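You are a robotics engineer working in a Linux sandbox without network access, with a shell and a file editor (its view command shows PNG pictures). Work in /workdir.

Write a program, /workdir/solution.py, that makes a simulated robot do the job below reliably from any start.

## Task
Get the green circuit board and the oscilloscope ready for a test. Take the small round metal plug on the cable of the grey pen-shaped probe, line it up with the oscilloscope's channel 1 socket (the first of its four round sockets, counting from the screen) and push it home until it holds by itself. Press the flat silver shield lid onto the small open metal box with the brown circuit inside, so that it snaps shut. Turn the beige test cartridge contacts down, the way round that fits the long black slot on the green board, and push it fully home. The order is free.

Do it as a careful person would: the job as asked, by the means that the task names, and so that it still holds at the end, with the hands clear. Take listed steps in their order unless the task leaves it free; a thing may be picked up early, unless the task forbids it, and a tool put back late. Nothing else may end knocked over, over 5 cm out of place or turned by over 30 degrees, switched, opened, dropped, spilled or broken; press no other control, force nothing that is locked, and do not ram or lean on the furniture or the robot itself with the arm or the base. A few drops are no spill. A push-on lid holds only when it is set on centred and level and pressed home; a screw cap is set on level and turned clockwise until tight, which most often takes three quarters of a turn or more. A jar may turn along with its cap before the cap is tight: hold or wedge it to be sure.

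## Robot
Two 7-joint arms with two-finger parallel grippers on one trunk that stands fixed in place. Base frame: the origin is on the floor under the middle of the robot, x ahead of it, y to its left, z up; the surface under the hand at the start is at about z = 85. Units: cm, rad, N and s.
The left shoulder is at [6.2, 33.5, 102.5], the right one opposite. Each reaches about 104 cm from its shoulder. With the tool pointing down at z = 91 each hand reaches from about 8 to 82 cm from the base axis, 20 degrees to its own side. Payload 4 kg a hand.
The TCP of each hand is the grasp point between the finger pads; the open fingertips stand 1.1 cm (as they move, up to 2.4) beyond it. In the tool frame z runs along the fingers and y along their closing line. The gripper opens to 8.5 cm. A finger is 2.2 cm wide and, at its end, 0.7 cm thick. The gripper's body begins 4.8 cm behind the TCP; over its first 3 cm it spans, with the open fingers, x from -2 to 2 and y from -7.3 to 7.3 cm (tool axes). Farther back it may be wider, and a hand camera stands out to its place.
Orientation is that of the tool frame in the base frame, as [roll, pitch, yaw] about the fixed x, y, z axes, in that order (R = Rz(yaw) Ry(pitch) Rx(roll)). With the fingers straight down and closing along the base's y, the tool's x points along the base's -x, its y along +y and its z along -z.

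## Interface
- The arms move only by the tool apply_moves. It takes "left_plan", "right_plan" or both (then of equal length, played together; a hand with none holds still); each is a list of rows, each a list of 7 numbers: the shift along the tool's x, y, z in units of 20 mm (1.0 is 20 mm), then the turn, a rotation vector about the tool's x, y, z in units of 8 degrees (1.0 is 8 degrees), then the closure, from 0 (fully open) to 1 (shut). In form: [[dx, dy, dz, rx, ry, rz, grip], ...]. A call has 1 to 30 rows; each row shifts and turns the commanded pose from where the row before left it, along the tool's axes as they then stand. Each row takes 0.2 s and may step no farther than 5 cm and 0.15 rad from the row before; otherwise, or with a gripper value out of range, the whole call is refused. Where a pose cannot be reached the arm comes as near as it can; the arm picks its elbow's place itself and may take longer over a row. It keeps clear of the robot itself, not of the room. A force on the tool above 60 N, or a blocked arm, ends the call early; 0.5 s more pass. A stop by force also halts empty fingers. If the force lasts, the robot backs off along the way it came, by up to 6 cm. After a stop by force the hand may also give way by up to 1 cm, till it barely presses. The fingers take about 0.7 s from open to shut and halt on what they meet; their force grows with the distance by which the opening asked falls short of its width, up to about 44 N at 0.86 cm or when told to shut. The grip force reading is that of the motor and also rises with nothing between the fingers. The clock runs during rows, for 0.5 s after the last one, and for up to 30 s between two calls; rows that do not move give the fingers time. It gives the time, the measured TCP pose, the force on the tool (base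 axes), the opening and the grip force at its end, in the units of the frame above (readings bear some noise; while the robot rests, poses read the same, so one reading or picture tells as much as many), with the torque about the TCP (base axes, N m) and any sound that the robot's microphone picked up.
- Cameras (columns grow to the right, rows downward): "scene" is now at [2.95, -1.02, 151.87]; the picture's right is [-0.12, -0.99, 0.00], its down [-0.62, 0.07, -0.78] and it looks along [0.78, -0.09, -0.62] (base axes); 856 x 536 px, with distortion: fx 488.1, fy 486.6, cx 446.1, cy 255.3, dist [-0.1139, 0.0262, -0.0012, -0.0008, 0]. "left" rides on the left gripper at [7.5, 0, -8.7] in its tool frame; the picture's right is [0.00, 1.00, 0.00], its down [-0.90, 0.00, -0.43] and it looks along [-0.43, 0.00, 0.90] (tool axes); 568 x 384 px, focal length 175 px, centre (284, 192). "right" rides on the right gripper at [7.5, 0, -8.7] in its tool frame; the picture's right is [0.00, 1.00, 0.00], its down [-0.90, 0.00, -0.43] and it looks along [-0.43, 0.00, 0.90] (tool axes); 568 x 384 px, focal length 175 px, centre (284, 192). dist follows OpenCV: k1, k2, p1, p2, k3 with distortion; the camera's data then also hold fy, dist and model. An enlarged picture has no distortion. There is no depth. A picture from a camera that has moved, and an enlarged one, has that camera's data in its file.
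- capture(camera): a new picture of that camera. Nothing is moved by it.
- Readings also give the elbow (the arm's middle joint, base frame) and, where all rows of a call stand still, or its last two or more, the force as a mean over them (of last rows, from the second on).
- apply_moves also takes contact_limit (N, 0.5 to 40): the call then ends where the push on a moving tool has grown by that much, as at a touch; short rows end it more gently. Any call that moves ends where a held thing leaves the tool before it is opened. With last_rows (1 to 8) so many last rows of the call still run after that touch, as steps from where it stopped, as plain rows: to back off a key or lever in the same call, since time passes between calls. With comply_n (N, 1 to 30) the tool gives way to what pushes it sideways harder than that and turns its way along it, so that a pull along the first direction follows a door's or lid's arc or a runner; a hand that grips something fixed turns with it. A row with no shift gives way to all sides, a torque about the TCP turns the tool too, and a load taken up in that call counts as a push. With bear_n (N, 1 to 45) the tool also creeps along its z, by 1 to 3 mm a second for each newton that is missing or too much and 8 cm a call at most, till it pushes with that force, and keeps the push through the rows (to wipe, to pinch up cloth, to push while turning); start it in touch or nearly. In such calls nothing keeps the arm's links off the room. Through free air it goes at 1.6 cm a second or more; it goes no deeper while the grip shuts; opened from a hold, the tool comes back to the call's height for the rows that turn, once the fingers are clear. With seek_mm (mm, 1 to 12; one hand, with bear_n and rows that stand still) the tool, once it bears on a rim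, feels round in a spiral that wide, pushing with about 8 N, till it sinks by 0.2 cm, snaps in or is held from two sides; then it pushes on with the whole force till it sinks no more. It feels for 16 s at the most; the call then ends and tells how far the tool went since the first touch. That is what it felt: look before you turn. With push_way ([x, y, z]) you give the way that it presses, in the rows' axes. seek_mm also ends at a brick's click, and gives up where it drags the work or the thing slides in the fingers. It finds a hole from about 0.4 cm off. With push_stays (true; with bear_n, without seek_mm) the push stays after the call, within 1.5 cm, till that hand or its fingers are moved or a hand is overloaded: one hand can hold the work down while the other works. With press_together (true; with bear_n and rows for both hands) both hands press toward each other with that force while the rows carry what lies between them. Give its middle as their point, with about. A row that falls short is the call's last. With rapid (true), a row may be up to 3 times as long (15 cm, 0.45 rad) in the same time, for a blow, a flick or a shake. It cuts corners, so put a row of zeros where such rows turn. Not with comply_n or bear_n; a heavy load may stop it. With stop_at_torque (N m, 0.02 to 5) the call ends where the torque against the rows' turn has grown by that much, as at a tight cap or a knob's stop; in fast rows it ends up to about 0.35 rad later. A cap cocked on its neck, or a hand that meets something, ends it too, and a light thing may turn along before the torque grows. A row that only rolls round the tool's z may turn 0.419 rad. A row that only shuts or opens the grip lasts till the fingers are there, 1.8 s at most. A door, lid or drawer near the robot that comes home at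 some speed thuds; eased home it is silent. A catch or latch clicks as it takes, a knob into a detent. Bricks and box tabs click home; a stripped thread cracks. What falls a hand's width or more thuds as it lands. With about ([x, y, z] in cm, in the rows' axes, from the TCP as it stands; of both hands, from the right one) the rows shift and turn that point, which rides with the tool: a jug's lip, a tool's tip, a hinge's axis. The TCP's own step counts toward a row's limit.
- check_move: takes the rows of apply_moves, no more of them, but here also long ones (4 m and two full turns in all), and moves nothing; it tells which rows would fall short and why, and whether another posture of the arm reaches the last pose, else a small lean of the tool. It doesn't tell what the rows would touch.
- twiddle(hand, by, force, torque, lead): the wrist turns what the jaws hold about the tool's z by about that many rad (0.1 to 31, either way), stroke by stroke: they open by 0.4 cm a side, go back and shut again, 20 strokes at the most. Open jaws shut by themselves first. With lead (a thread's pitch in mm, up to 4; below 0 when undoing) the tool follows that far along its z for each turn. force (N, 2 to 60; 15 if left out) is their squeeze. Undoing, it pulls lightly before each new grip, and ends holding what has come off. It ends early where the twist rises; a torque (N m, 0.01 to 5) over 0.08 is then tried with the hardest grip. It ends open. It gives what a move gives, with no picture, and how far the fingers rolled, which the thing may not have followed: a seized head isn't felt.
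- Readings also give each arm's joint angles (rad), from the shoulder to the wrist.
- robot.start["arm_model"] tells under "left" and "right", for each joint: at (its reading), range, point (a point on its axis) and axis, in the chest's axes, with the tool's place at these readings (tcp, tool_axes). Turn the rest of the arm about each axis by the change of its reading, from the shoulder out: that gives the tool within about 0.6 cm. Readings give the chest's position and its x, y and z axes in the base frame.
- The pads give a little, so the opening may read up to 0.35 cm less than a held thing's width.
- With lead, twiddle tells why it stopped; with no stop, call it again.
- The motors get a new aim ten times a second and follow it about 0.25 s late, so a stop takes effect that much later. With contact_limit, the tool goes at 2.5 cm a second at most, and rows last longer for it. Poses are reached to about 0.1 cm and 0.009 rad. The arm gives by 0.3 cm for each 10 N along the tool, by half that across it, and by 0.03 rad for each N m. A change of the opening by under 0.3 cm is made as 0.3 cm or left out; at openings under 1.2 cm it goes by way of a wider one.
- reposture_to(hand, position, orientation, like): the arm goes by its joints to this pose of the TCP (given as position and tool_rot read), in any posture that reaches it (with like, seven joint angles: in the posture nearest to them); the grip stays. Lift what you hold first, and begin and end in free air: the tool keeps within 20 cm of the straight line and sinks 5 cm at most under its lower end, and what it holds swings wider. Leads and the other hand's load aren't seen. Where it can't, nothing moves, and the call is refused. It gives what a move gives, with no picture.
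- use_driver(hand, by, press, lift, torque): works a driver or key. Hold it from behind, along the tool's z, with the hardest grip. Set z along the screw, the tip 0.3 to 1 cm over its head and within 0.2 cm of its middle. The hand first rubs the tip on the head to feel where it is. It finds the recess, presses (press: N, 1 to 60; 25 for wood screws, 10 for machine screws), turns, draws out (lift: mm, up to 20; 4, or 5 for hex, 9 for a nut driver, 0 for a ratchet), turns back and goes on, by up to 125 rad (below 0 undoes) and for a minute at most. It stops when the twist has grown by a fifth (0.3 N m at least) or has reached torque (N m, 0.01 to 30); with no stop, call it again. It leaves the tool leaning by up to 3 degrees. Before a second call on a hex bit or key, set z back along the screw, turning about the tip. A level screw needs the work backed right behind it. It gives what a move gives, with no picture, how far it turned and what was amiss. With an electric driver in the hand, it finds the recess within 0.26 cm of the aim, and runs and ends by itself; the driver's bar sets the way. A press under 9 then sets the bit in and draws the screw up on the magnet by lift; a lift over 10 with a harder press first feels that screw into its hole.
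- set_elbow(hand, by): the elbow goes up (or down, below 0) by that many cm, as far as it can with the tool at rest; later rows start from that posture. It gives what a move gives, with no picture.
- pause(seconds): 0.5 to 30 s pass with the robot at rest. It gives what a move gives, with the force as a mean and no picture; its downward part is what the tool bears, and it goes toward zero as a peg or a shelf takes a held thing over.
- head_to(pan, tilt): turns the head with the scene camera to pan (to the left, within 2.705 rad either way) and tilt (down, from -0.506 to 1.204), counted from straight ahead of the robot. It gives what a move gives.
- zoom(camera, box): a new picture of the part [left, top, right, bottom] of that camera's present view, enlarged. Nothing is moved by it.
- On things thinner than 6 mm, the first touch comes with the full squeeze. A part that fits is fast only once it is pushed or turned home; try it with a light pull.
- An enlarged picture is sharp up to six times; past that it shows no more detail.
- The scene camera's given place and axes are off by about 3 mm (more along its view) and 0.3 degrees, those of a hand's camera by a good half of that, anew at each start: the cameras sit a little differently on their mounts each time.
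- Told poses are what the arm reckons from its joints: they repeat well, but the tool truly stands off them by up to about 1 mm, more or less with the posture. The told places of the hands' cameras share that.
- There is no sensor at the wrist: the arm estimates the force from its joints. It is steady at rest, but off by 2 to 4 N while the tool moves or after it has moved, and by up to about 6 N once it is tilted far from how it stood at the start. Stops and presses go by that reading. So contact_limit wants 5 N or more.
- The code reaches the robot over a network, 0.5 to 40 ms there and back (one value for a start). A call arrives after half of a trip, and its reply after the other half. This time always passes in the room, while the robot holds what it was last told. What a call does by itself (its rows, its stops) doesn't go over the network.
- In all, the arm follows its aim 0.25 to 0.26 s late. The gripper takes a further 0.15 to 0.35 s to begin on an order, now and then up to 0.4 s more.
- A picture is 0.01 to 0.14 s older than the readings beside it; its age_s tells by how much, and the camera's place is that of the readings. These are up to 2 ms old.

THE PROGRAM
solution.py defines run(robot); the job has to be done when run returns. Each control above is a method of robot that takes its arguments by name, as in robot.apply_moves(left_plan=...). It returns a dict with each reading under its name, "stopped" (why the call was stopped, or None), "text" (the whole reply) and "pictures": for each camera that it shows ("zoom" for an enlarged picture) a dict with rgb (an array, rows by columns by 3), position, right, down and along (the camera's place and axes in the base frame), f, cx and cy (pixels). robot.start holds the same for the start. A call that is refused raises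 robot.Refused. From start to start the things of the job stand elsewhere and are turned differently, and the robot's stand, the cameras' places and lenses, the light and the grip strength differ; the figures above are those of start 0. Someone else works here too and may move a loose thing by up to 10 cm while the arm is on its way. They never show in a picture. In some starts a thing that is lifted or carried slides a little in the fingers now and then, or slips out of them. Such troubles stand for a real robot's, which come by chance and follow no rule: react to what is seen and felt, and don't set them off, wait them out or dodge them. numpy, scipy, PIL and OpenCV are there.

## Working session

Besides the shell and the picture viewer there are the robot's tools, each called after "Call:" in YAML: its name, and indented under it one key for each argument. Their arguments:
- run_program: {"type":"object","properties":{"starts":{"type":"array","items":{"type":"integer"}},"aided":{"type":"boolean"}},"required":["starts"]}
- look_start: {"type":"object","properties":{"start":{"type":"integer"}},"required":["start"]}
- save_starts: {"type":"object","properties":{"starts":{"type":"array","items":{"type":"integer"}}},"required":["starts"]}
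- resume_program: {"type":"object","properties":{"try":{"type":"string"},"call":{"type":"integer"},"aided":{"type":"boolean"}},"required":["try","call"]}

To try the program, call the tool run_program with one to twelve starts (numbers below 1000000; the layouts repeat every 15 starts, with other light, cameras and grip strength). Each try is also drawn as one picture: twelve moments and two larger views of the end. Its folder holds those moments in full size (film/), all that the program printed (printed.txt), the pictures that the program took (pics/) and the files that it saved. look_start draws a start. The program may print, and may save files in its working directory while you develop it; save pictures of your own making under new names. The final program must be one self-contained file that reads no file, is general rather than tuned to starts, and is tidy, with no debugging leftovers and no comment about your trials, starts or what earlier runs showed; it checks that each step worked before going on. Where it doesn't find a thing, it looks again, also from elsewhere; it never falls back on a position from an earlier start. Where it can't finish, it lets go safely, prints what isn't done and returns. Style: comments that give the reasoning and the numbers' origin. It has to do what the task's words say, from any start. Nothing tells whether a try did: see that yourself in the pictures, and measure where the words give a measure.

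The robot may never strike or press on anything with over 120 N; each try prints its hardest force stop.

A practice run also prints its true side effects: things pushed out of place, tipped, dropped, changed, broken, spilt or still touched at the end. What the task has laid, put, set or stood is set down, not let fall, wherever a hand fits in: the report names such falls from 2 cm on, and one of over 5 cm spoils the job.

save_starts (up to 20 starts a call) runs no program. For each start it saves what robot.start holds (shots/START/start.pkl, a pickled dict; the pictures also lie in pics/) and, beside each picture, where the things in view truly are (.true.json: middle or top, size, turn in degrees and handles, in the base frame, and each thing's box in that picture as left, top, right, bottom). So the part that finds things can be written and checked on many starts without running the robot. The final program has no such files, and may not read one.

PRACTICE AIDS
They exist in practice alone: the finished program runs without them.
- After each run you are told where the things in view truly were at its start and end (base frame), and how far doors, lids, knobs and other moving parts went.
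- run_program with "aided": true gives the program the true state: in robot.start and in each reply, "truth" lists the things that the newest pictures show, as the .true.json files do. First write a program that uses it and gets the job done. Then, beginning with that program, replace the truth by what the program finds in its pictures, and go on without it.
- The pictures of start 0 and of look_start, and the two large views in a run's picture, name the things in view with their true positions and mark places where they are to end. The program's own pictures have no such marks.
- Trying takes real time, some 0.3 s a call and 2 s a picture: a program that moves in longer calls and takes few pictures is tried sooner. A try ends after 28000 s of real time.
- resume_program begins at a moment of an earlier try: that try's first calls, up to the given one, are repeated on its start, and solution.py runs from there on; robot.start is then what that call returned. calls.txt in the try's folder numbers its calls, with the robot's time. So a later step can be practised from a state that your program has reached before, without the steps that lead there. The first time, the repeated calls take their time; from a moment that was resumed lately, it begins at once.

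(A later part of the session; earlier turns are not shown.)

```bash
cd /workdir; wc dev/p*.py; cat dev/mk.sh; cat dev/p1_core.py
```

```text
   277   1330  11293 dev/p1_core.py
   269   1259  10736 dev/p1_core_v4.py
   274   1274  10948 dev/p1_core_v6.py
   347   2627  17792 dev/p2_vision.py
   313   2357  16069 dev/p2_vision_v4.py
   332   2519  17108 dev/p2_vision_v6.py
   643   3896  30606 dev/p3_job.py
   408   2344  19191 dev/p3_job_v1.py
   414   2405  19687 dev/p3_job_v2.py
   472   2750  22375 dev/p3_job_v3.py
   475   2793  22621 dev/p3_job_v4.py
   583   3469  27753 dev/p3_job_v5.py
   607   3642  28916 dev/p3_job_v6.py
  5414  32665 255095 total
#!/bin/sh
cd /workdir
if [ "$1" = final ]; then cat dev/p0_head.py dev/p1_core.py dev/p2_vision.py dev/p3_job.py > solution.py
else cat dev/p1_core.py dev/p2_vision.py dev/p3_job.py dev/dbg.py $@ > solution.py; fi
python3 -c "import ast;ast.parse(open('solution.py').read())" && wc -l solution.py
import contextlib
import itertools
import re

import cv2
import numpy as np
from scipy.ndimage import gaussian_filter1d, map_coordinates
from scipy.optimize import least_squares
from scipy.spatial.transform import Rotation

# ---------------------------------------------------------------------------
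# Geometry. A pose is a 4 x 4 matrix; lengths are in cm, angles in degrees.
# ---------------------------------------------------------------------------

X, Y, Z = np.eye(3)
TABLE = 85.0   # the bench top, from the robot's description
MAT = 85.2     # the top of the cutting mat that lies on it
inv = np.linalg.inv
norm = np.linalg.norm


def shift(*by):
    pose = np.eye(4)
    pose[:3, 3] = np.hstack(by)
    return pose


def turn(vector):
    pose = np.eye(4)
    pose[:3, :3] = cv2.Rodrigues(np.radians(np.asarray(vector, float)))[0]
    return pose


def axes(x, z):
    pose = np.eye(4)
    pose[:3, :3] = np.c_[x, np.cross(z, x), z]
    return pose


def place(pose):
    return pose[:3, 3].copy()


def carried(pose, points):
    return np.asarray(points, float) @ pose[:3, :3].T + pose[:3, 3]


def turn_between(a, b):
    """The rotation vector from pose a to pose b, in the axes of a."""
    return np.degrees(Rotation.from_matrix(a[:3, :3].T @ b[:3, :3]).as_rotvec())


def heading(vector):
    return np.degrees(np.arctan2(vector[1], vector[0]))


def wrapped(angle):
    return (angle + 180) % 360 - 180


def tool(yaw=0.0, tilt=0.0):
    """Fingers down, the camera on the side `yaw`, then leaning toward that side."""
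    return turn(yaw * Z) @ axes(X, -Z) @ turn(tilt * Y)


# ---------------------------------------------------------------------------
# Pictures
# ---------------------------------------------------------------------------

class View:
    """An undistorted picture with the pose of its camera (right, down, along)."""

    def __init__(self, picture, pose=None):
        if pose is None:
            pose = shift(picture["position"])
            pose[:3, :3] = np.c_[picture["right"], picture["down"], picture["along"]]
        self.pose = pose
        self.rgb = np.asarray(picture["rgb"], np.float32)
        # A fourth layer is high on bare metal, and low on mat, wood and board alike.
        self.layers = np.dstack([self.rgb, self.rgb.min(2) - 0.5 * self.rgb.max(2)])
        self.hsv = cv2.cvtColor(cv2.GaussianBlur(self.rgb, (0, 0), 0.7) / 255, cv2.COLOR_RGB2HSV).clip(0, (360, 1, 1))
        self.f = picture["f"]
        self.centre = np.array([picture["cx"], picture["cy"]], float)

    def depth(self, points):
        return (points - self.pose[:3, 3]) @ self.pose[:3, 2]

    def pixels(self, points):
        """Array indices (column, row); the camera counts from the pixels' corners."""
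        local = (points - self.pose[:3, 3]) @ self.pose[:3, :3]
        return self.centre - 0.5 + self.f * local[..., :2] / np.maximum(local[..., 2:], 0.1)

    def inset(self, pixels):
        """How many pixels inside the picture's border they lie; 0 outside it."""
        return np.minimum(pixels, np.array(self.rgb.shape[1::-1]) - 1 - pixels).min(-1).clip(0)


# ---------------------------------------------------------------------------
# The robot
# ---------------------------------------------------------------------------

OPEN = 8.53                          # the opening that the open gripper reads
HAND_PICTURE = np.array([568, 384])  # the hand cameras, from the description
HAND_FOCAL = 175.0
HAND_CAMERA = shift(7.5, 0, -8.7) @ turn(-25.51 * Y) @ axes(Y, Z)
WRIST = 30.95                        # from the TCP back to the wrist's joint (arm model)
ARM = 73.4                           # from the shoulder to that joint, stretched


class Trouble(Exception):
    """A step did not go as it should."""


def fingertips(opening):
    """How far the tips stand beyond the TCP: they swing on 5.7 cm links."""
    return 1.15 + 5.26 * (np.sqrt(1 - (0.659 - (OPEN - opening) / 11.43) ** 2) - 0.752)


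class Hand:
    """One arm. Rows count from the commanded pose, which `aim` keeps track of."""

    def __init__(self, rig, name, side):
        self.rig, self.name, self.side = rig, name, side
        self.shoulder = np.array([6.2, 33.5 * side, 102.5])
        self.camera = HAND_CAMERA
        self.aim = self.pose
        self.closure = 0.0
        self.load = None      # the part that it holds,
        self.grip = None      # that part's pose in the tool's frame,
        self.slipped = False  # and whether the robot has felt it leave

    def reading(self, what):
        return self.rig.readings[f"{self.name}_{what}"]

    @property
    def pose(self):
        pose = shift(self.reading("position"))
        pose[:3, :3] = Rotation.from_euler("xyz", self.reading("tool_rot")).as_matrix()
        return pose

    @property
    def force(self):
        return np.array(self.reading("wrist_force"))

    @property
    def width(self):
        """How wide the load is between the pads."""
        return self.load.size[abs(self.grip[1, :3]).argmax()]

    def swing_and_yaw(self, pose):
        """Split an orientation into a lean from straight down and a yaw.

        The last joint is mid-range when the camera faces away from the shoulder
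        and ends short of half a turn either way, so the yaw counts from there.
        """
        axis = np.cross(-Z, pose[:3, 2])
        swing = axis / max(norm(axis), 1e-9) * np.degrees(np.arctan2(norm(axis), -pose[2, 2]))
        outward = heading(place(pose) - self.shoulder)
        twist = wrapped(heading((turn(-swing) @ pose)[:3, 0]) - outward)
        return swing, outward + twist, twist

    def stretch(self, pose):
        return norm(carried(pose, -WRIST * Z) - self.shoulder)

    def strain(self, pose):
        """Under 1 where the arm has the pose well in reach, and less in the middle."""
        return max(abs(self.stretch(pose) - 50) / (ARM - 0.5 - 50), abs(self.swing_and_yaw(pose)[2]) / 175)

    def first_in_reach(self, choices, pose_for=np.asarray):
        """The first choice whose pose leaves the arm some room, else the least strained."""
        return min(choices, key=lambda choice: max(self.strain(pose_for(choice)), 0.93))

    def rows_between(self, first, last, step):
        """Rows along a straight line that never wind the wrist past its end."""
        start, end = (np.hstack([*self.swing_and_yaw(pose)[:2], place(pose)]) for pose in (first, last))

        def path(count):
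            mixes = np.linspace(start, end, count + 1)
            return [shift(mix[4:]) @ turn(mix[:3]) @ tool(mix[3]) for mix in mixes]

        trial = path(10)
        angle = 10 * max(norm(turn_between(a, b)) for a, b in zip(trial, trial[1:]))
        # A row may turn 8.6 degrees, or 24 if it only rolls.
        most = 22 if np.delete(abs(end - start), 3).max() < 1e-9 else 7.5
        poses = path(int(max(norm(end[4:] - start[4:]) / step, angle / most)) + 1)
        return [[*place(inv(a) @ b) / 2, *turn_between(a, b) / 8, self.closure]
                for a, b in zip(poses, poses[1:])]

    def play(self, rows, **options):
        """Run the rows; tell why they were stopped, or None."""
        for first in range(0, len(rows), 30):
            plan = {f"{self.name}_plan": np.round(rows[first:first + 30], 6).tolist()}
            stopped = self.rig.call("apply_moves", **plan, **options)["stopped"]
            if stopped:
                self.aim = self.pose
                self.slipped |= "left the tool" in stopped
                return stopped
        return None

    def rest(self, count=1):
        return [[0, 0, 0, 0, 0, 0, self.closure]] * count

    def push_to(self, goal, step=0.2, via=(), **options):
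        """Command a pose that the tool may not get to, as when it presses."""
        poses = [self.aim, *via, goal]
        rows = [row for first, last in zip(poses, poses[1:]) for row in self.rows_between(first, last, step)]
        self.aim = goal
        return self.play(rows + self.rest(), **options)

    def move(self, goal, step=4.0, **options):
        """Move through free air.

        What is left between the aim and the tool is partly the joints' friction
        (under 1 mm) and partly an error in the tracked aim, so the aim takes over
        most of it, and all of a gap that friction cannot explain.
        """
        stopped = self.push_to(goal, step, **options)
        gap, twist = place(inv(self.aim) @ self.pose), turn_between(self.aim, self.pose)
        share = 0.6 if norm(gap) < 0.25 else 1.0
        self.aim = self.aim @ shift(share * gap) @ turn(share * twist)
        return stopped

    def open_to(self, opening):
        self.closure = float(np.clip(1 - opening / OPEN, 0, 1))
        self.play(self.rest())

    def look(self, points, margin):
        """An enlarged picture that holds some points, with `margin` cm round them."""
        pose = self.pose @ self.camera
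        local = carried(inv(pose), points)
        scale = HAND_FOCAL / np.maximum(local[:, 2:], 1)
        low, high = ((local[:, :2] - margin) * scale).min(0), ((local[:, :2] + margin) * scale).max(0)
        half = HAND_PICTURE / 2 * np.clip(max((high - low) / HAND_PICTURE), 1 / 6, 1)
        centre = np.clip((HAND_PICTURE + low + high) / 2, half, HAND_PICTURE - half)
        return View(self.rig.zoom(self.name, centre, half), pose)

    def look_at(self, outline, pose, margin):
        """An enlarged picture of the edges that show on a part."""
        pieces = np.array(outline(place(inv(pose) @ self.pose @ self.camera)), float)
        return self.look(carried(pose, pieces[:, :3]), margin)


class Rig:
    """The robot with its latest readings."""

    def __init__(self, robot):
        self.robot = robot
        self.readings = robot.start
        self.snapped = False   # a catch snaps as it takes, and pops as it lets go
        head = robot.start["pictures"]["scene"]
        self.head_place = np.array(head["position"])
        self.head_centre = np.array([head["cx"], head["cy"]])
        self.head_half = np.array(head["rgb"].shape[1::-1]) / 2
        self.head_focal = head["f"]
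        self.left, self.right = Hand(self, "left", 1), Hand(self, "right", -1)

    def call(self, control, **arguments):
        try:
            self.readings = getattr(self.robot, control)(**arguments)
        except self.robot.Refused as refusal:
            raise Trouble(f"a call was refused: {refusal}") from refusal
        for sounds in re.findall(r"heard:(.*)", self.readings["text"]):
            for sound in re.findall(r"snap|click|pop", sounds):
                self.snapped = sound != "pop"
        return self.readings

    def zoom(self, camera, centre, half):
        box = [int(round(value)) for value in (*(centre - half), *(centre + half))]
        return self.robot.zoom(camera=camera, box=box)["pictures"]["zoom"]

    def look(self, point, span):
        """Turn the head to a point; an enlarged picture about `span` cm high."""
        way = point - self.head_place
        self.call("head_to", pan=float(np.arctan2(way[1], way[0])),
                  tilt=float(min(np.arctan2(-way[2], norm(way[:2])), 1.2)))
        half = self.head_half * np.clip(self.head_focal * span / 2 / norm(way) / self.head_half[1], 1 / 6, 0.85)
        return View(self.zoom("scene", self.head_centre, half))
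```

```bash
cd /workdir; cat dev/p2_vision.py
```

```text
# ---------------------------------------------------------------------------
# Measuring: a part's edges are fitted to a picture
# ---------------------------------------------------------------------------
# An edge is a list of short pieces. A piece holds its middle, half its run, the
# side on which its colour mix is higher, that mix of the picture's layers, and
# whether it is a thin bright line instead of a step. ANY takes whatever contrast.

RED, BLUE, PALE = np.eye(4)[[0, 2, 3]]
LIGHT, GREEN, ANY = np.array([1, 1, 1, 0]) / 3, np.array([-1, 1, 0, 0]), np.zeros(4)
DARK, WARM = -LIGHT, RED - BLUE


def edge(start, end, higher, mix, thin=False, piece=0.4):
    start, end = np.array(start, float), np.array(end, float)
    count = max(1, round(norm(end - start) / piece))
    half = (end - start) / count / 2
    return [[*(start + (2 * i + 1) * half), *half, *higher, *mix, thin] for i in range(count)]


def rectangle(centre, size, sign, mix, thin=False, corner=0.2):
    """A level rectangle without its corners; sign 1 where the inside is higher."""
    pieces = []
    for out, along in ((X, Y), (-X, Y), (Y, X), (-Y, X)):
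        middle = np.array(centre) + out * np.r_[size, 0] / 2
        run = along * (np.r_[size, 0] / 2 - corner)
        pieces += edge(middle - run, middle + run, -sign * out, mix, thin)
    return pieces


def circle(centre, radius, sign, mix, thin=False, plane=(X, Y), angles=range(0, 360, 45)):
    pieces = []
    for angle in np.radians(angles):
        out = np.cos(angle) * plane[0] + np.sin(angle) * plane[1]
        along = np.cos(angle) * plane[1] - np.sin(angle) * plane[0]
        pieces.append([*(centre + radius * out), *(0.15 * radius * along), *(-sign * out), *mix, thin])
    return pieces


def rod(eye, start, end, radius, sign, mix, facing=(), taper=0.0, piece=0.4):
    """The two outlines of a round rod, or those whose normals lean every way of `facing`."""
    along = (end - start) / norm(end - start)
    toward = np.cross(np.cross(along, eye - start), along)
    cosine = min(radius / norm(toward), 1)
    toward /= norm(toward)
    pieces = []
    for side in (1, -1):
        out = cosine * toward + side * np.sqrt(1 - cosine ** 2) * np.cross(along, toward)
        if all(out @ way > 0 for way in facing):
            pieces += edge(start + radius * out, end + (radius - taper) * out, -sign * out, mix, piece=piece)
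    return pieces


def block(eye, size, radius, lengths):
    """The outline of a block whose edges are rounded, so each is a quarter of a rod.

    `lengths` are those of the pieces along x, y and z.
    """
    core = np.array(size) / 2 - radius
    pieces = []
    for along, piece in zip((X, Y, Z), lengths):
        first = np.roll(along, 1)
        for facing in itertools.product((first, -first), (np.roll(first, 1), -np.roll(first, 1))):
            middle = sum(facing) * core
            pieces += rod(eye, middle - along * core, middle + along * core, radius, 1, ANY, facing, piece=piece)
    return pieces


def trace(view, pose, pieces, reach):
    """Look across each piece, up to `reach` cm, for its edge.

    Gives the pieces' normals in the picture, the places found and their contrast.
    """
    middles = carried(pose, pieces[:, :3])
    at = view.pixels(middles)
    run = view.pixels(carried(pose, pieces[:, :3] + pieces[:, 3:6])) - at
    higher = view.pixels(carried(pose, pieces[:, :3] + 0.01 * pieces[:, 6:9])) - at
    normal = run[:, ::-1] * [1, -1] / norm(run, axis=1, keepdims=True)
    normal *= np.sign((normal * higher).sum(1, keepdims=True))
    reach = max(reach * view.f / view.depth(middles).mean(), 2.0)
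    across = np.arange(-int(2 * reach) - 10, int(2 * reach) + 11) / 2
    grid = (at[:, None, None] + across[:, None, None] * normal[:, None, None]
            + np.linspace(-1, 1, 9)[:, None] * run[:, None, None])
    colours = np.stack([map_coordinates(view.layers[..., c], grid.T[::-1], order=1, mode="nearest").T.mean(2)
                        for c in range(4)], -1)
    slope = 2 * gaussian_filter1d(colours, 2.0, axis=1, order=1)
    crest = -5 * gaussian_filter1d(colours, 2.5, axis=1, order=2)
    mix = pieces[:, None, 9:13]
    answer = (np.where(pieces[:, 13, None, None] > 0, crest, slope) * mix).sum(2)
    answer = np.where(mix.any(2), answer, norm(slope[..., :3], axis=2) / 1.7)
    peaks = (answer >= np.roll(answer, 1, 1)) & (answer > np.roll(answer, -1, 1)) & (abs(across) <= reach)
    best = np.where(peaks, answer * (1 - 0.6 * (across / reach) ** 2), -1).argmax(1).clip(1, len(across) - 2)
    rows = np.arange(len(pieces))
    before, top, after = (answer[rows, best + i] for i in (-1, 0, 1))
    offset = across[best] + 0.25 * (before - after) / np.minimum(before - 2 * top + after, -1e-6)
    found = peaks[rows, best] & (top > 1.5) & (view.inset(at) > 5)   # 1.5 grey levels a pixel tops the grain
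    return normal[found], (at + offset[:, None] * normal)[found], found


def fit(view, outline, guess, slack, reach=0.3, frame=None):
    """The pose that lays a part's edges on the picture's, and the share that match.

    `outline` gives the edges that show from a place in the part's own frame.
    `slack` tells how far the guess may be off along and about each of its own
    axes, or those of `frame`.
    """
    frame = guess if frame is None else frame
    local = inv(frame) @ guess

    def moved(change):
        return frame @ shift(change[:3]) @ turn(change[3:]) @ local

    def misses(change):
        points = carried(moved(change), pieces[found, :3])
        return ((view.pixels(points) - seen) * normal).sum(1) * view.depth(points) / view.f

    def costs(change):
        # Wrong edges count ever less the farther off they are.
        errors = misses(change) / (reach / 2.5)
        return np.r_[errors / np.sqrt(1 + errors ** 2), 0.3 * change / slack]

    change = np.zeros(6)
    for reach in np.geomspace(reach, 0.04, 5):
        pieces = np.array(outline(carried(inv(moved(change)), place(view.pose))), float)
        normal, seen, found = trace(view, moved(change), pieces, reach)
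        change = least_squares(costs, change, x_scale=[1, 1, 1, 20, 20, 20], method="lm").x
    return moved(change), np.sum(abs(misses(change)) < 0.03) / len(pieces)


# The parts' edges. All sizes were measured from close pictures of the parts.

def finger_edges(eye):
    """The open pads against the bench, in the tool's frame."""
    pieces = []
    for side in (Y, -Y):
        face = side * OPEN / 2
        pieces += edge(face + (-1.11, 0, -2.4), face + (-1.11, 0, 0.4), -X, RED)
        pieces += edge(face + (-0.6, 0, 1.14), face + (0.6, 0, 1.14), Z, RED, piece=0.2)
        for corner, out, mix in (((1.0, 0, 0.92), Z, WARM), ((-1.11, 0, -2.59), -Z, RED)):
            pieces += edge(face + corner + 0.05 * side, face + corner + 0.45 * side, out, mix, piece=0.1)
    return pieces


def lid_edges(eye):
    """From the middle of the top face, x along the length; two holes tell its ends apart.

    Where the skirt shows, its two edges are easily mixed up, so that side is left out.
    """
    sides = [piece for piece in rectangle((0, 0, 0), LID.size[:2], 1, PALE)
             if (piece[:3] - eye) @ piece[6:9] < 0.15 * abs(eye[2])]
    return sides + circle((1.19, -1.8, 0), 0.2, -1, PALE) + circle((0, 1.8, 0), 0.2, -1, PALE)


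def box_edges(eye):
    """From the middle of the bright rim, x toward the lime connector."""
    return rectangle((0, 0, 0), BOX.size[:2], 1, LIGHT, thin=True)


def rim_edges(eye):
    """What shows of the box past the lid held over it: the near side, and 5 mm of those next to it."""
    out = max((X, -X, Y, -Y), key=lambda way: way @ eye)
    pieces = [piece for piece in box_edges(eye) if piece[6:9] @ out < -0.5]
    for side in (np.cross(Z, out), np.cross(out, Z)):
        corner = (out + side) * BOX.size / 2
        pieces += edge(corner - 0.1 * out, corner - 0.5 * out, side, LIGHT, thin=True, piece=0.08)
    return pieces


def cartridge_edges(eye):
    """From the middle of the body, x away from the contacts, z out of the label."""
    if abs(eye[2]) < 3:
        # Edge-on, only the two ends and the crease between them tell where it is: many pieces there.
        crease = np.array([2.815, 3.553 * np.sign(eye[1]), 0])
        return (block(eye, CARTRIDGE.size, 0.22, (0.6, 0.6, 0.1))
                + edge(crease - 0.4 * Z, crease + 0.4 * Z, X, ANY, piece=0.08))
    pieces = block(eye, CARTRIDGE.size, 0.22, (0.4, 0.4, 0.4))
    if eye[2] > 0:   # the label's face shows
        pieces += rectangle((0.81, 0, 0.7), (1.38, 5.18), -1, LIGHT)
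        pieces += rectangle((-1.5, 0, 0.7), (2.0, 6.0), 1, BLUE)
    return pieces


def slot_edges(eye):
    """From the middle of the mouth, y along it, x away from the gold edge.

    A chip's dot and end, a hole and two wires beside it tell how far off it is.
    """
    pieces = (circle((-2.165, 1.327, -1.06), 0.157, 1, LIGHT) + circle((1.817, 0, -1.47), 0.296, -1, LIGHT)
              + edge((-2.4, -2.515, -1.06), (-1.5, -2.51, -1.06), -Y, GREEN, piece=0.3)
              + edge((3.11, -0.3, -1.35), (3.1, 0.6, -1.35), X, LIGHT, thin=True, piece=0.3)
              + edge((3.555, 0.05, -1.35), (3.53, 0.95, -1.35), X, LIGHT, thin=True, piece=0.3))
    for side in (X, -X):
        pieces += edge(0.44 * side - 2.2 * Y, 0.44 * side + 2.2 * Y, side, GREEN)
    for end in (Y, -Y):   # the ears with their brass eyelets, unless the housing hides them
        if 2.2 - eye @ end < 0.4 * eye[2]:
            rim = 2.99 * end - (1.53 if eye @ end > 3 else 0.65) * Z
            pieces += circle(2.678 * end - 0.65 * Z, 0.166, 1, RED, thin=True)
            pieces += edge(rim - 0.3 * X, rim + 0.3 * X, end, GREEN, piece=0.2)
    return pieces


def socket_edges(eye):
    """From the mouth of socket 1, x into the panel: insulators, tubes and coloured rings."""
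    pieces = []
    for mouth in np.arange(4)[:, None] * (0, -3.4, 0.046):
        pieces += circle(mouth, 0.23, 1, LIGHT, plane=(Y, Z))
        pieces += rod(eye, mouth + 0.1 * X, mouth + 0.9 * X, 0.483, 1, ANY)
        pieces += circle(mouth + 1.55 * X, 0.854, 1, ANY, plane=(Y, Z), angles=range(0, 181, 20))
    return pieces


def plug_edges(eye):
    """From the middle of the dark body, x toward the metal barrel with its groove.

    The pads hide the body's sides. The sleeve's taper tells how far off the plug is.
    """
    return (rod(eye, 1.5 * X, 2.9 * X, 0.71, 1, ANY)
            + circle(2.97 * X, 0.71, 1, ANY, plane=(Y, Z), angles=range(30, 151, 15))
            + circle(1.656 * X, 0.71, 1, DARK, thin=True, plane=(Y, Z), angles=range(45, 136, 15))
            + edge((1.345, -0.6, 0.7), (1.345, 0.6, 0.7), X, LIGHT)
            + rod(eye, -1.7 * X, -2.5 * X, 0.348, 1, DARK, taper=0.125, piece=0.2))


# ---------------------------------------------------------------------------
# Finding: a part's coloured patches are searched for in the bench's plane
# ---------------------------------------------------------------------------

def colour(hue=(0, 360), saturation=(0, 1), value=(0, 1), wanted=True):
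    """A test on an HSV picture. The ranges leave room for light and colour cast."""
    def test(hsv):
        inside = (hsv[..., 0] - hue[0]) % 360 <= hue[1] - hue[0]
        for channel, (low, high) in ((1, saturation), (2, value)):
            inside &= (low <= hsv[..., channel]) & (hsv[..., channel] <= high)
        return (inside == wanted).astype(np.float32)
    return test


def border(size, height, test):
    """Four patches just outside a level rectangle."""
    x, y = np.array(size) / 2 + 0.3
    return [(test, (side * x, 0, height), (0.5, size[1])) for side in (1, -1)] + [
        (test, (0, side * y, height), (size[0], 0.5)) for side in (1, -1)]


def search(views, patches, height, centre, reach, step, yaws, passed=()):
    """The best pose of a part that lies level at some height, and its score.

    The score is the geometric mean of how much of each patch has its colour, so
    a thing has to show them all. Places in `passed` are left out.
    """
    radius = int(max(norm(np.abs(at[:2]) + np.array(size) / 2) for _, at, size in patches) / step) + 1
    near = step * np.stack(np.mgrid[-radius:radius + 1, -radius:radius + 1], -1)
    counts = (np.array(reach) / step).astype(int) + radius
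    cells = np.array(centre)[:2] + step * np.stack(np.mgrid[-counts[0]:counts[0] + 1, -counts[1]:counts[1] + 1], -1)
    maps = []
    for test, at, _ in patches:
        points = np.dstack([cells, np.full(cells.shape[:2], height + at[2])])
        shown = weights = 0
        for view in views:
            pixels = view.pixels(points).astype(np.float32)
            blur = 0.4 * step * view.f / (view.pose[2, 3] - height + 5)
            mask = cv2.GaussianBlur(test(view.hsv), (0, 0), blur)
            weight = view.inset(pixels) ** 2   # pictures darken toward their borders
            shown = shown + weight * cv2.remap(mask, pixels, None, cv2.INTER_LINEAR)
            weights = weights + weight
        maps.append((shown / np.maximum(weights, 1)).astype(np.float32))
    cells = cells[radius:-radius, radius:-radius]
    allowed = np.all([norm(cells - spot[:2], axis=2) > 3 for spot in passed], axis=0)
    best = (-1, None)
    for yaw in yaws:
        local = near @ turn(yaw * Z)[:2, :2]
        score = 0
        for shown, (_, at, size) in zip(maps, patches):
            patch = np.clip((np.array(size) / 2 - abs(local - at[:2])) / step + 0.5, 0, 1).prod(2)
            share = cv2.matchTemplate(shown, (patch / patch.sum()).astype(np.float32), cv2.TM_CCORR)
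            score = score + np.log(np.maximum(share, 0.01)) / len(maps)
        score = np.exp(score) * allowed
        cell = np.unravel_index(score.argmax(), score.shape)
        if score[cell] > best[0]:
            best = (score[cell], shift(cells[cell], height) @ turn(yaw * Z))
    return best[::-1]


def locate(views, part, centre, reach, fallen, passed=()):
    """Search coarsely at every heading, then finely; None if nothing looks like the part.

    One that has fallen may lie on its face or on other things, which are up to
    2.2 cm high, and may look foreshortened.
    """
    found = []
    for roll, patches in ((0, part.patches), (180, fallen and part.back)):
        for height in part.height + np.array([0, 1.1, 2.2] if fallen else [0]) if patches else ():
            pose, _ = search(views, patches, height, centre, reach, 0.3, range(0, 360, 10), passed)
            yaws = heading(pose[:, 0]) + np.arange(-10, 11, 2)
            pose, score = search(views, patches, height, place(pose), (0.8, 0.8), 0.1, yaws)
            found.append((score, pose @ turn(roll * X)))
    score, pose = max(found, key=lambda f: f[0])
    return pose if score >= part.least - 0.12 * fallen else None


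class Part:
    def __init__(self, name, edges, size, height, least, patches, back=None):
        self.name, self.edges = name, edges
        self.size = size         # along the axes of its frame
        self.height = height     # of its frame when it rests on the bench
        self.least = least       # the lowest score of its patches that counts as found
        self.patches = patches   # colour test, middle, size
        self.back = back         # its patches when it lies on its face


GREY = colour(saturation=(0, 0.27), value=(0.3, 1))
STEEL = colour(saturation=(0, 0.27), value=(0.2, 1))
COLOURED = colour(saturation=(0.27, 1))
SLATE = colour(saturation=(0, 0.25), value=(0, 0.45))
BROWN, NOT_BROWN = (colour((10, 45), (0.6, 1), (0, 0.6), wanted=w) for w in (True, False))
LACQUER, NOT_LACQUER = (colour((130, 180), (0.25, 1), (0.25, 1), wanted=w) for w in (True, False))
BENCH = colour((15, 215), (0.3, 1))   # wood or mat
BLACK = colour(value=(0, 0.22))
BEIGE = colour((28, 60), (0.2, 0.47), (0.3, 1))
SCARLET = colour((-15, 12), (0.35, 1), (0.15, 1))
LIME = colour((60, 110), (0.35, 1), (0.15, 1))
TONGUE = (colour((35, 170), (0.25, 1)), (-3.7, 0, 0.1), (1.1, 3.3))   # the cartridge's contacts

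LID = Part("lid", lid_edges, (7.36, 5.62, 0.4), 85.6, 0.8, [
    *[(STEEL, (x, y, 0), (3.5, 2.65)) for x in (-1.8, 1.8) for y in (-1.38, 1.38)],
    *border((7.5, 5.7), 0, COLOURED)])
BOX = Part("box", box_edges, (7.11, 5.37, 2.2), 87.39, 0.62, [
    (BROWN, (0, 0, 0), (7.0, 5.2)), (LIME, (2.57, 0.45, -0.5), (0.45, 3.0)),
    (SCARLET, (-0.52, 1.78, -0.7), (0.7, 0.7)), *border((7.2, 5.4), 0, NOT_BROWN)])
CARTRIDGE = Part("cartridge", cartridge_edges, (5.8, 7.2, 1.4), 85.9, 0.7, [
    (BEIGE, (2.2, 0, 0.7), (1.3, 7.0)), (BLACK, (0.8, 0, 0.7), (1.4, 5.2)),
    (GREY, (-1.5, 0, 0.7), (2.0, 6.0)), TONGUE], [
    *[(BEIGE, (x, y, 0.7), (2.7, 3.4)) for x in (-1.4, 1.4) for y in (-1.75, 1.75)], TONGUE])
SLOT = Part("slot", slot_edges, None, 87.17, 0.68, [
    (NOT_LACQUER, (0, 0, -0.3), (0.9, 5.8)), (colour(value=(0, 0.5)), (0, 0, 0), (0.9, 4.4)),
    (SLATE, (-2.1, 0, -1.05), (1.5, 5.0)), (colour((35, 65), (0.25, 0.7), (0.3, 1)), (-5.25, 0, -1.5), (1.1, 7.2)),
    (LACQUER, (-3.8, 0, -1.5), (1.6, 5.0)), (LACQUER, (2.6, 0.5, -1.5), (2.0, 4.0))])
SOCKET = Part("socket", socket_edges, None, 88.25, 0.33, [
    (colour((12, 35), (0.35, 1), (0.2, 1)), (1.4, 0, 0.6), (0.5, 1.2)), (SCARLET, (1.4, -6.8, 0.7), (0.5, 1.2)),
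    (colour((70, 130), (0.2, 1)), (1.4, -10.2, 0.7), (0.5, 1.2)),
    (colour(value=(0, 0.33)), (1.2, 4, 4.5), (1.0, 6.0)), (GREY, (1.2, -5, 2.2), (0.8, 10.0))])
PLUG = Part("plug", plug_edges, (2.7, 1.48, 1.48), 85.73, 0.82, [
    (SLATE, (0, 0, 0.6), (2.7, 1.4)), (colour(saturation=(0, 0.42), value=(0.2, 1)), (2.2, 0, 0.5), (1.4, 1.3)),
    (colour(value=(0, 0.3)), (-2.0, 0, 0), (1.2, 0.5)), (BENCH, (3.6, 0, 0.5), (0.7, 1.4)),
    *[(BENCH, (x, side * y, z), (length, 0.4))
      for side in (1, -1) for x, y, z, length in ((1.5, 1.2, 0.6, 3.0), (-3.8, 0.55, -0.3, 1.6))]])
```

```bash
cd /workdir; sed -n 1,330p dev/p3_job.py
```

```text
# ---------------------------------------------------------------------------
# The job
# ---------------------------------------------------------------------------

CLEAR = 104.0                              # a height of the TCP that clears all things in mid bench
RESTING = (1, 1, 0.3, 0.2, 0.2, 10)        # slack of a part on the bench: it lies level
FALLEN = (1, 1, 1.5, 15, 15, 10)           # of one that has fallen: it may lie tilted
HELD = (0.5, 0.02, 0.5, 0.06, 0.5, 0.06)   # and of a held one: it slides in the pads' plane
MATCH = 0.62                               # a true fit matches more of the edges than this

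LID_SEAT = shift(0, 0, 0.45)   # the lid's top as it meets the box, from the rim
CARD_TIP = shift(-4.5, 0, 0)   # in the cartridge's frame
UPRIGHT = axes(Z, -X)          # in the slot's frame; the label says "to the gold edge"
PLUG_TIP = shift(2.97, 0, 0)


def squared(grip):
    """A part's pose in the tool as the jaws force it: centred, and flat against the pads."""
    normal = grip[:3, abs(grip[1, :3]).argmax()]
    rotation = turn(np.degrees(np.cross(normal, Y)) * np.sign(normal[1])) @ shift(-place(grip)) @ grip
    return shift(place(grip) * (1, 0, 1)) @ rotation


def over(pose, x, y):
    """The same pose over another place of the bench."""
    return shift(x - pose[0, 3], y - pose[1, 3], 0) @ pose


def face_up(pose):
    return pose if pose[2, 2] > 0 else pose @ turn(180 * X)


def tilt(pose):
    return np.degrees(np.arccos(min(abs(pose[2, 2]), 1)))


def levelled(pose):
    return shift(place(pose)) @ turn(heading(pose[:, 0]) * Z) @ inv(face_up(pose)) @ pose


class Push:
    """A held part on its way home along `way`; at `target` it meets the mouth."""

    def __init__(self, hand, target, way, home):
        self.hand, self.target, self.way, self.home = hand, target, way, home
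        self.unloaded = hand.force
        hand.rig.snapped = False

    @property
    def depth(self):
        return (place(self.hand.pose @ self.hand.grip) - place(self.target)) @ self.way

    @property
    def force(self):
        return (self.unloaded - self.hand.force) @ self.way

    def press(self, force):
        """Push on up to a force or a snap. The arm gives 1 cm for about 20 N."""
        for _ in range(12):
            missing = force - self.force
            if self.hand.rig.snapped or missing < 1.5 or self.depth > self.home + 0.6:
                break
            if self.hand.push_to(shift(self.way * np.clip(missing / 20, 0.15, 0.4)) @ self.hand.aim):
                break

    def ease(self):
        """Take most of the push off, lest the hand lurch as it lets go, but never pull.

        The force may read up to 6 N too high.
        """
        for _ in range(3):
            if self.force > 8:
                self.hand.push_to(shift(-self.way * self.force / 25) @ self.hand.aim, 0.4)

    def seek(self):
        """Feel round on the rim for the mouth."""
        self.ease()
        way = self.hand.pose[:3, :3].T @ self.way
        self.hand.play(self.hand.rest(2), bear_n=12, seek_mm=3, push_way=way.tolist())
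        self.hand.aim = self.hand.pose

    def rock(self, tip, angle):
        """Tip the part about its front end, the one way in which the pads do not square it."""
        pivot = shift(carried(self.hand.grip, place(tip)))
        self.hand.push_to(self.hand.aim @ pivot @ turn(angle * Y) @ inv(pivot), 0.2)

    def finish(self):
        """Ease off; with no snap back out step by step, for the catch may still take."""
        self.ease()
        for _ in range(8):
            if not self.hand.rig.snapped and self.depth > -1.2:
                self.hand.push_to(shift(-0.5 * self.way) @ self.hand.aim, 0.5)
        if not self.hand.rig.snapped:
            raise Trouble(f"the {self.hand.load.name} did not snap home")


class Job:
    def __init__(self, robot):
        self.rig = Rig(robot)
        self.left, self.right = self.rig.left, self.rig.right
        self.places = {}   # the latest pose of each part that has been found
        self.fallen = {}   # where each part that got loose was last held
        self.tiles = []    # the head's latest pictures of the bench
        self.misses = 0    # how often the fingers have shut without the part

    # -- moving ------------------------------------------------------------

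    def go(self, hand, goal, step=4.0, **options):
        stopped = hand.move(goal, step, **options)
        if stopped:
            raise Trouble(stopped)
        if norm(place(hand.pose) - place(goal)) > 0.7:
            raise Trouble(f"the {hand.name} hand cannot reach {place(goal).round()}")

    @staticmethod
    def raised(hand, pose, height=CLEAR):
        """Drawn back along the fingers and up to a height, and in where the arm is too short."""
        way = Z - pose[:3, 2]
        pose = shift(way / way[2] * max(height - pose[2, 3], 0)) @ pose
        inward = (hand.shoulder - place(pose)) * (1, 1, 0)
        return shift(inward / norm(inward) * max(hand.stretch(pose) - ARM + 1.5, 0) * 1.3) @ pose

    def travel(self, hand, goal):
        """Go to a pose; if it is far, over the top of the things between.

        A load goes no higher than it has to, so that a fall does it no harm.
        """
        if hand.reading("joint angles")[1] < 0:
            self.unfold(hand)
        if norm(place(goal)[:2] - place(hand.aim)[:2]) > 14:
            height = CLEAR if hand.load is None else max(goal[2, 3], hand.aim[2, 3])
            for pose in (hand.aim, goal):
                if pose[2, 3] < height - 1:
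                    self.go(hand, self.raised(hand, pose, height))
        self.go(hand, goal, 3.0)

    def park(self, hand):
        """Out of the head's view and of the other hand's way; a load stays over the bench."""
        goal = shift(28, 55 * hand.side, 115) @ tool(30 * hand.side, 10)
        if hand.load:
            self.travel(hand, over(hand.aim, 40, 36 * hand.side))
        elif norm(place(hand.pose) - place(goal)) > 1:
            if hand.aim[2, 3] < CLEAR - 1:
                self.go(hand, self.raised(hand, hand.aim))
            hand.move(goal, 3.0)

    def unfold(self, hand):
        """Bring an upper arm that leans back over the upright by its joints.

        On a straight line the shoulder might turn over there, and soon meet its end.
        The joint angles are those of the arm model with the elbow up, straight ahead.
        """
        if hand.aim[2, 3] < CLEAR - 1:
            hand.move(self.raised(hand, hand.aim), 2.0)
        self.rig.call("reposture_to", hand=hand.name, position=[52, 33.5 * hand.side, 110],
                      orientation=[np.pi, 0, 0], like=[0, 0.35, 0, 1.25, 0, 1.54, 0])
        hand.aim = hand.pose

    def lift_off(self, hand):
        """Rise straight up. After a lasting push the first move only takes the load off."""
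        height = hand.pose[2, 3] + 2.5
        for _ in range(4):
            if hand.pose[2, 3] < height - 0.5:
                hand.aim = hand.pose
                hand.move(shift(0, 0, 2.5) @ hand.aim, 0.8)

    # -- looking -----------------------------------------------------------

    def calibrate(self, hand):
        """Find where the camera sits on its mount from how it sees its own fingers."""
        slack = (0.3, 0.3, 0.3, 0.01, 0.01, 0.01)
        best = MATCH
        for x, y in ((38, 35), (34, 25), (36, 45)):   # over the bare front of the bench
            if best < 0.85:
                hand.move(shift(x, y * hand.side, 112) @ tool(0, 35))
                view = hand.look_at(finger_edges, hand.pose, 1.2)
                fingers, _ = fit(view, finger_edges, hand.pose, slack, 0.6)
                fingers, match = fit(view, finger_edges, fingers, slack, 0.3)
                if match > best:
                    best, hand.camera = match, inv(fingers) @ view.pose

    def survey(self):
        """Picture the whole bench with the head, in six overlapping tiles."""
        for hand in (self.left, self.right):
            self.park(hand)
        ways = [turn(pan * Z) @ turn(tilt * Y) for tilt, side in ((38, 1), (54, -1))
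                for pan in (-34 * side, 0, 34 * side)]
        self.tiles = [self.rig.look(self.rig.head_place + 100 * way[:3, 0], 46) for way in ways]

    def whereabouts(self, part, passed=()):
        """Where a part was last seen; the head's pictures tell it to about 1 cm."""
        for again in (False, True):
            if part not in self.places:
                if again or not self.tiles:
                    self.survey()
                fallen = part in self.fallen
                region = (self.fallen[part], (18, 18)) if fallen and not again else ((60, 0), (36, 75))
                pose = locate(self.tiles, part, *region, fallen, passed)
                if pose is not None:
                    self.places[part] = pose
        if part not in self.places:
            raise Trouble(f"the {part.name} is nowhere to be seen")
        return self.places[part]

    def measure(self, hand, part, *guesses):
        """A resting part's exact pose from a close picture, or None."""
        view = hand.look_at(part.edges, guesses[0], 1.0)
        if part in self.fallen:
            leans = [0 * X] + [angle * axis for angle in (-40, -20, 20, 40) for axis in (X, Y)]
            guesses = [*guesses, *(fit(view, part.edges, guess @ turn(lean), FALLEN, 0.7)[0]
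                                   for guess in guesses for lean in leans)]
        fits = [fit(view, part.edges, guess, RESTING) for guess in guesses]
        pose, match = max(fits, key=lambda f: f[1] - 0.002 * tilt(f[0]))
        if match < MATCH or not -0.6 < pose[2, 3] - part.height < (4 if part in self.fallen else 0.6):
            return None
        self.places[part] = levelled(pose) if tilt(pose) < 3 else pose
        return self.places[part]

    def inspect(self, hand, part, vantage):
        """Bring a hand to `vantage(pose)` over a part and measure the part from there.

        The part may have been moved meanwhile, so the hand first searches round
        the place and follows; failing that, the head looks over the bench anew.
        """
        passed = []
        for attempt in range(6):
            guess = self.whereabouts(part, passed)
            self.travel(hand, vantage(guess) @ shift(0, 0.7 * (attempt % 3), -0.7 * (attempt % 3)))
            seen = locate([hand.look([place(guess)], 13)], part, place(guess), (11, 11), part in self.fallen)
            if seen is not None and norm((place(seen) - place(guess))[:2]) > 1.8:
                self.places[part] = seen
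                continue
            ends = (0, 180) if part is LID else (0,)   # its patches look alike both ways round
            pose = None if seen is None else self.measure(hand, part, *[seen @ turn(end * Z) for end in ends])
            if pose is not None:
                return pose
            if seen is None or attempt % 2:
                passed = [place(guess)] if attempt % 2 and not passed else []
                del self.places[part]
                self.tiles = []
        raise Trouble(f"the {part.name} cannot be made out")

    def lose(self, part, pose):
        """A part has got loose at `pose`: the search for it begins under that place."""
        self.fallen[part] = place(pose)
        self.places[part] = shift(place(pose)[:2], part.height) @ turn(heading(pose[:, 0]) * Z)

    def check_grip(self, hand):
        """Measure how the held part lies in the fingers; its weight may have drawn it down."""
        part, grip = hand.load, squared(hand.grip)
        known = hand.pose @ grip
        view = hand.look_at(part.edges, known, 1.3)
        down = hand.pose[2, :3] * (-1, 0, -1)
        down /= max(norm(down), 0.1)

        def best(changes):
            # Of two fits that match alike, the one nearer to the known grip is likelier.
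            fits = [fit(view, part.edges, hand.pose @ change @ grip, HELD, frame=hand.pose) for change in changes]
            return max(fits, key=lambda f: f[1] - 0.1 * norm(place(inv(known) @ f[0]))
                       - 0.002 * norm(turn_between(known, f[0])))

        slides = [shift(slide * down) for slide in (0, 0.35, 0.7, 1.05)]
        pose, match = best(slides)
        if match < (MATCH if part is LID else 0.78):   # a push or the cable may also have shoved or turned it
            pose, match = best(slides + [shift(x, 0, z) @ turn(angle * Y) for x in (-0.6, 0, 0.6)
                                         for z in (-0.6, 0, 0.6) for angle in range(-24, 25, 8)])
        if match < MATCH - 0.1:
            raise Trouble(f"the {part.name} does not show in the {hand.name} hand")
        hand.grip = inv(hand.pose) @ pose

    # -- taking and letting go ---------------------------------------------

    def seize(self, hand, part, pose):
        """Shut the fingers on a part; they must stop at its width."""
        hand.load, hand.grip, hand.slipped = part, squared(inv(hand.pose) @ pose), False
        # 0.75 cm under the lid's width gives nearly the full force, and spares the box if the lid slips.
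        hand.open_to(hand.width - 0.75 if part is LID else 0)
        if abs(hand.reading("opening") - hand.width) > 0.35:   # what the pads may give
            hand.load = None
            self.misses += 1
            raise Trouble(f"the {hand.name} hand missed the {part.name}")

    def take(self, hand, part, pose, grasp, gap):
        """Take a part that lies at `pose`, with the tool at `grasp` and `gap` cm to spare.

        The parts are low, so the open fingers feel for the bench and then rise by
        as much as their tips will swing down in shutting.
        """
        hold = inv(pose) @ grasp
        width = part.size[abs(hold[:3, 1]).argmax()]
        hand.open_to(width + gap)
        self.go(hand, grasp @ shift(0, 0, -3.5), 2.0)
        pose = self.measure(hand, part, pose)
        if pose is None:
            raise Trouble(f"the {part.name} is no longer under the hand")
        grasp = pose @ hold
        up = Z - grasp[2, 1] * grasp[:3, 1]   # in the pads' plane
        self.go(hand, shift(1.6 * up) @ grasp, 1.0)
        swing = (fingertips(width) - fingertips(width + gap)) * -grasp[2, 2]
        if (hand.move(shift(0.2 * up) @ grasp, 0.4, contact_limit=8)
                or hand.move(shift(-(swing + 0.8) * up) @ grasp, 0.12, contact_limit=5)):
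            grasp = shift((swing + 0.1) * up) @ hand.aim
        hand.move(grasp, 0.2)
        self.seize(hand, part, pose)

    @staticmethod
    def rescue_grasp(hand, part, pose):
        """As steeply as the arm reaches, and with the camera never low.

        The fingers go to a part's sides, or to the lid's ends where those lie more level.
        """
        ends = part is LID and abs(pose[2, 0]) < abs(pose[2, 1]) + 0.1
        tips = shift(0, 0, -fingertips(part.size[0 if ends else 1]))
        grasps = [face_up(pose) @ shift(0, 0, -0.3) @ tool(yaw + 90 * ends, lean) @ tips
                  for lean in range(0, 61, 5) for yaw in (0, 180)]
        return hand.first_in_reach(sorted((g for g in grasps if g[2, 0] > -0.15), key=tilt))

    def pick(self, hand, part, grasp, gap):
        """Find a part and take it; `grasp(pose)` gives the tool's pose for it.

        One that has fallen awkwardly is first taken from above and laid straight.
        """
        back = shift(-2, 0, -8)
        hand.open_to(max(part.size[:2]) + gap)
        if part in self.fallen:
            pose = self.inspect(hand, part, lambda pose: self.rescue_grasp(hand, part, pose) @ back)
            if tilt(pose) > 8 or tilt(grasp(pose)) > 40 or hand.strain(grasp(pose)) > 0.95:
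                self.take(hand, part, pose, self.rescue_grasp(hand, part, pose), max(gap, 1.1))
```

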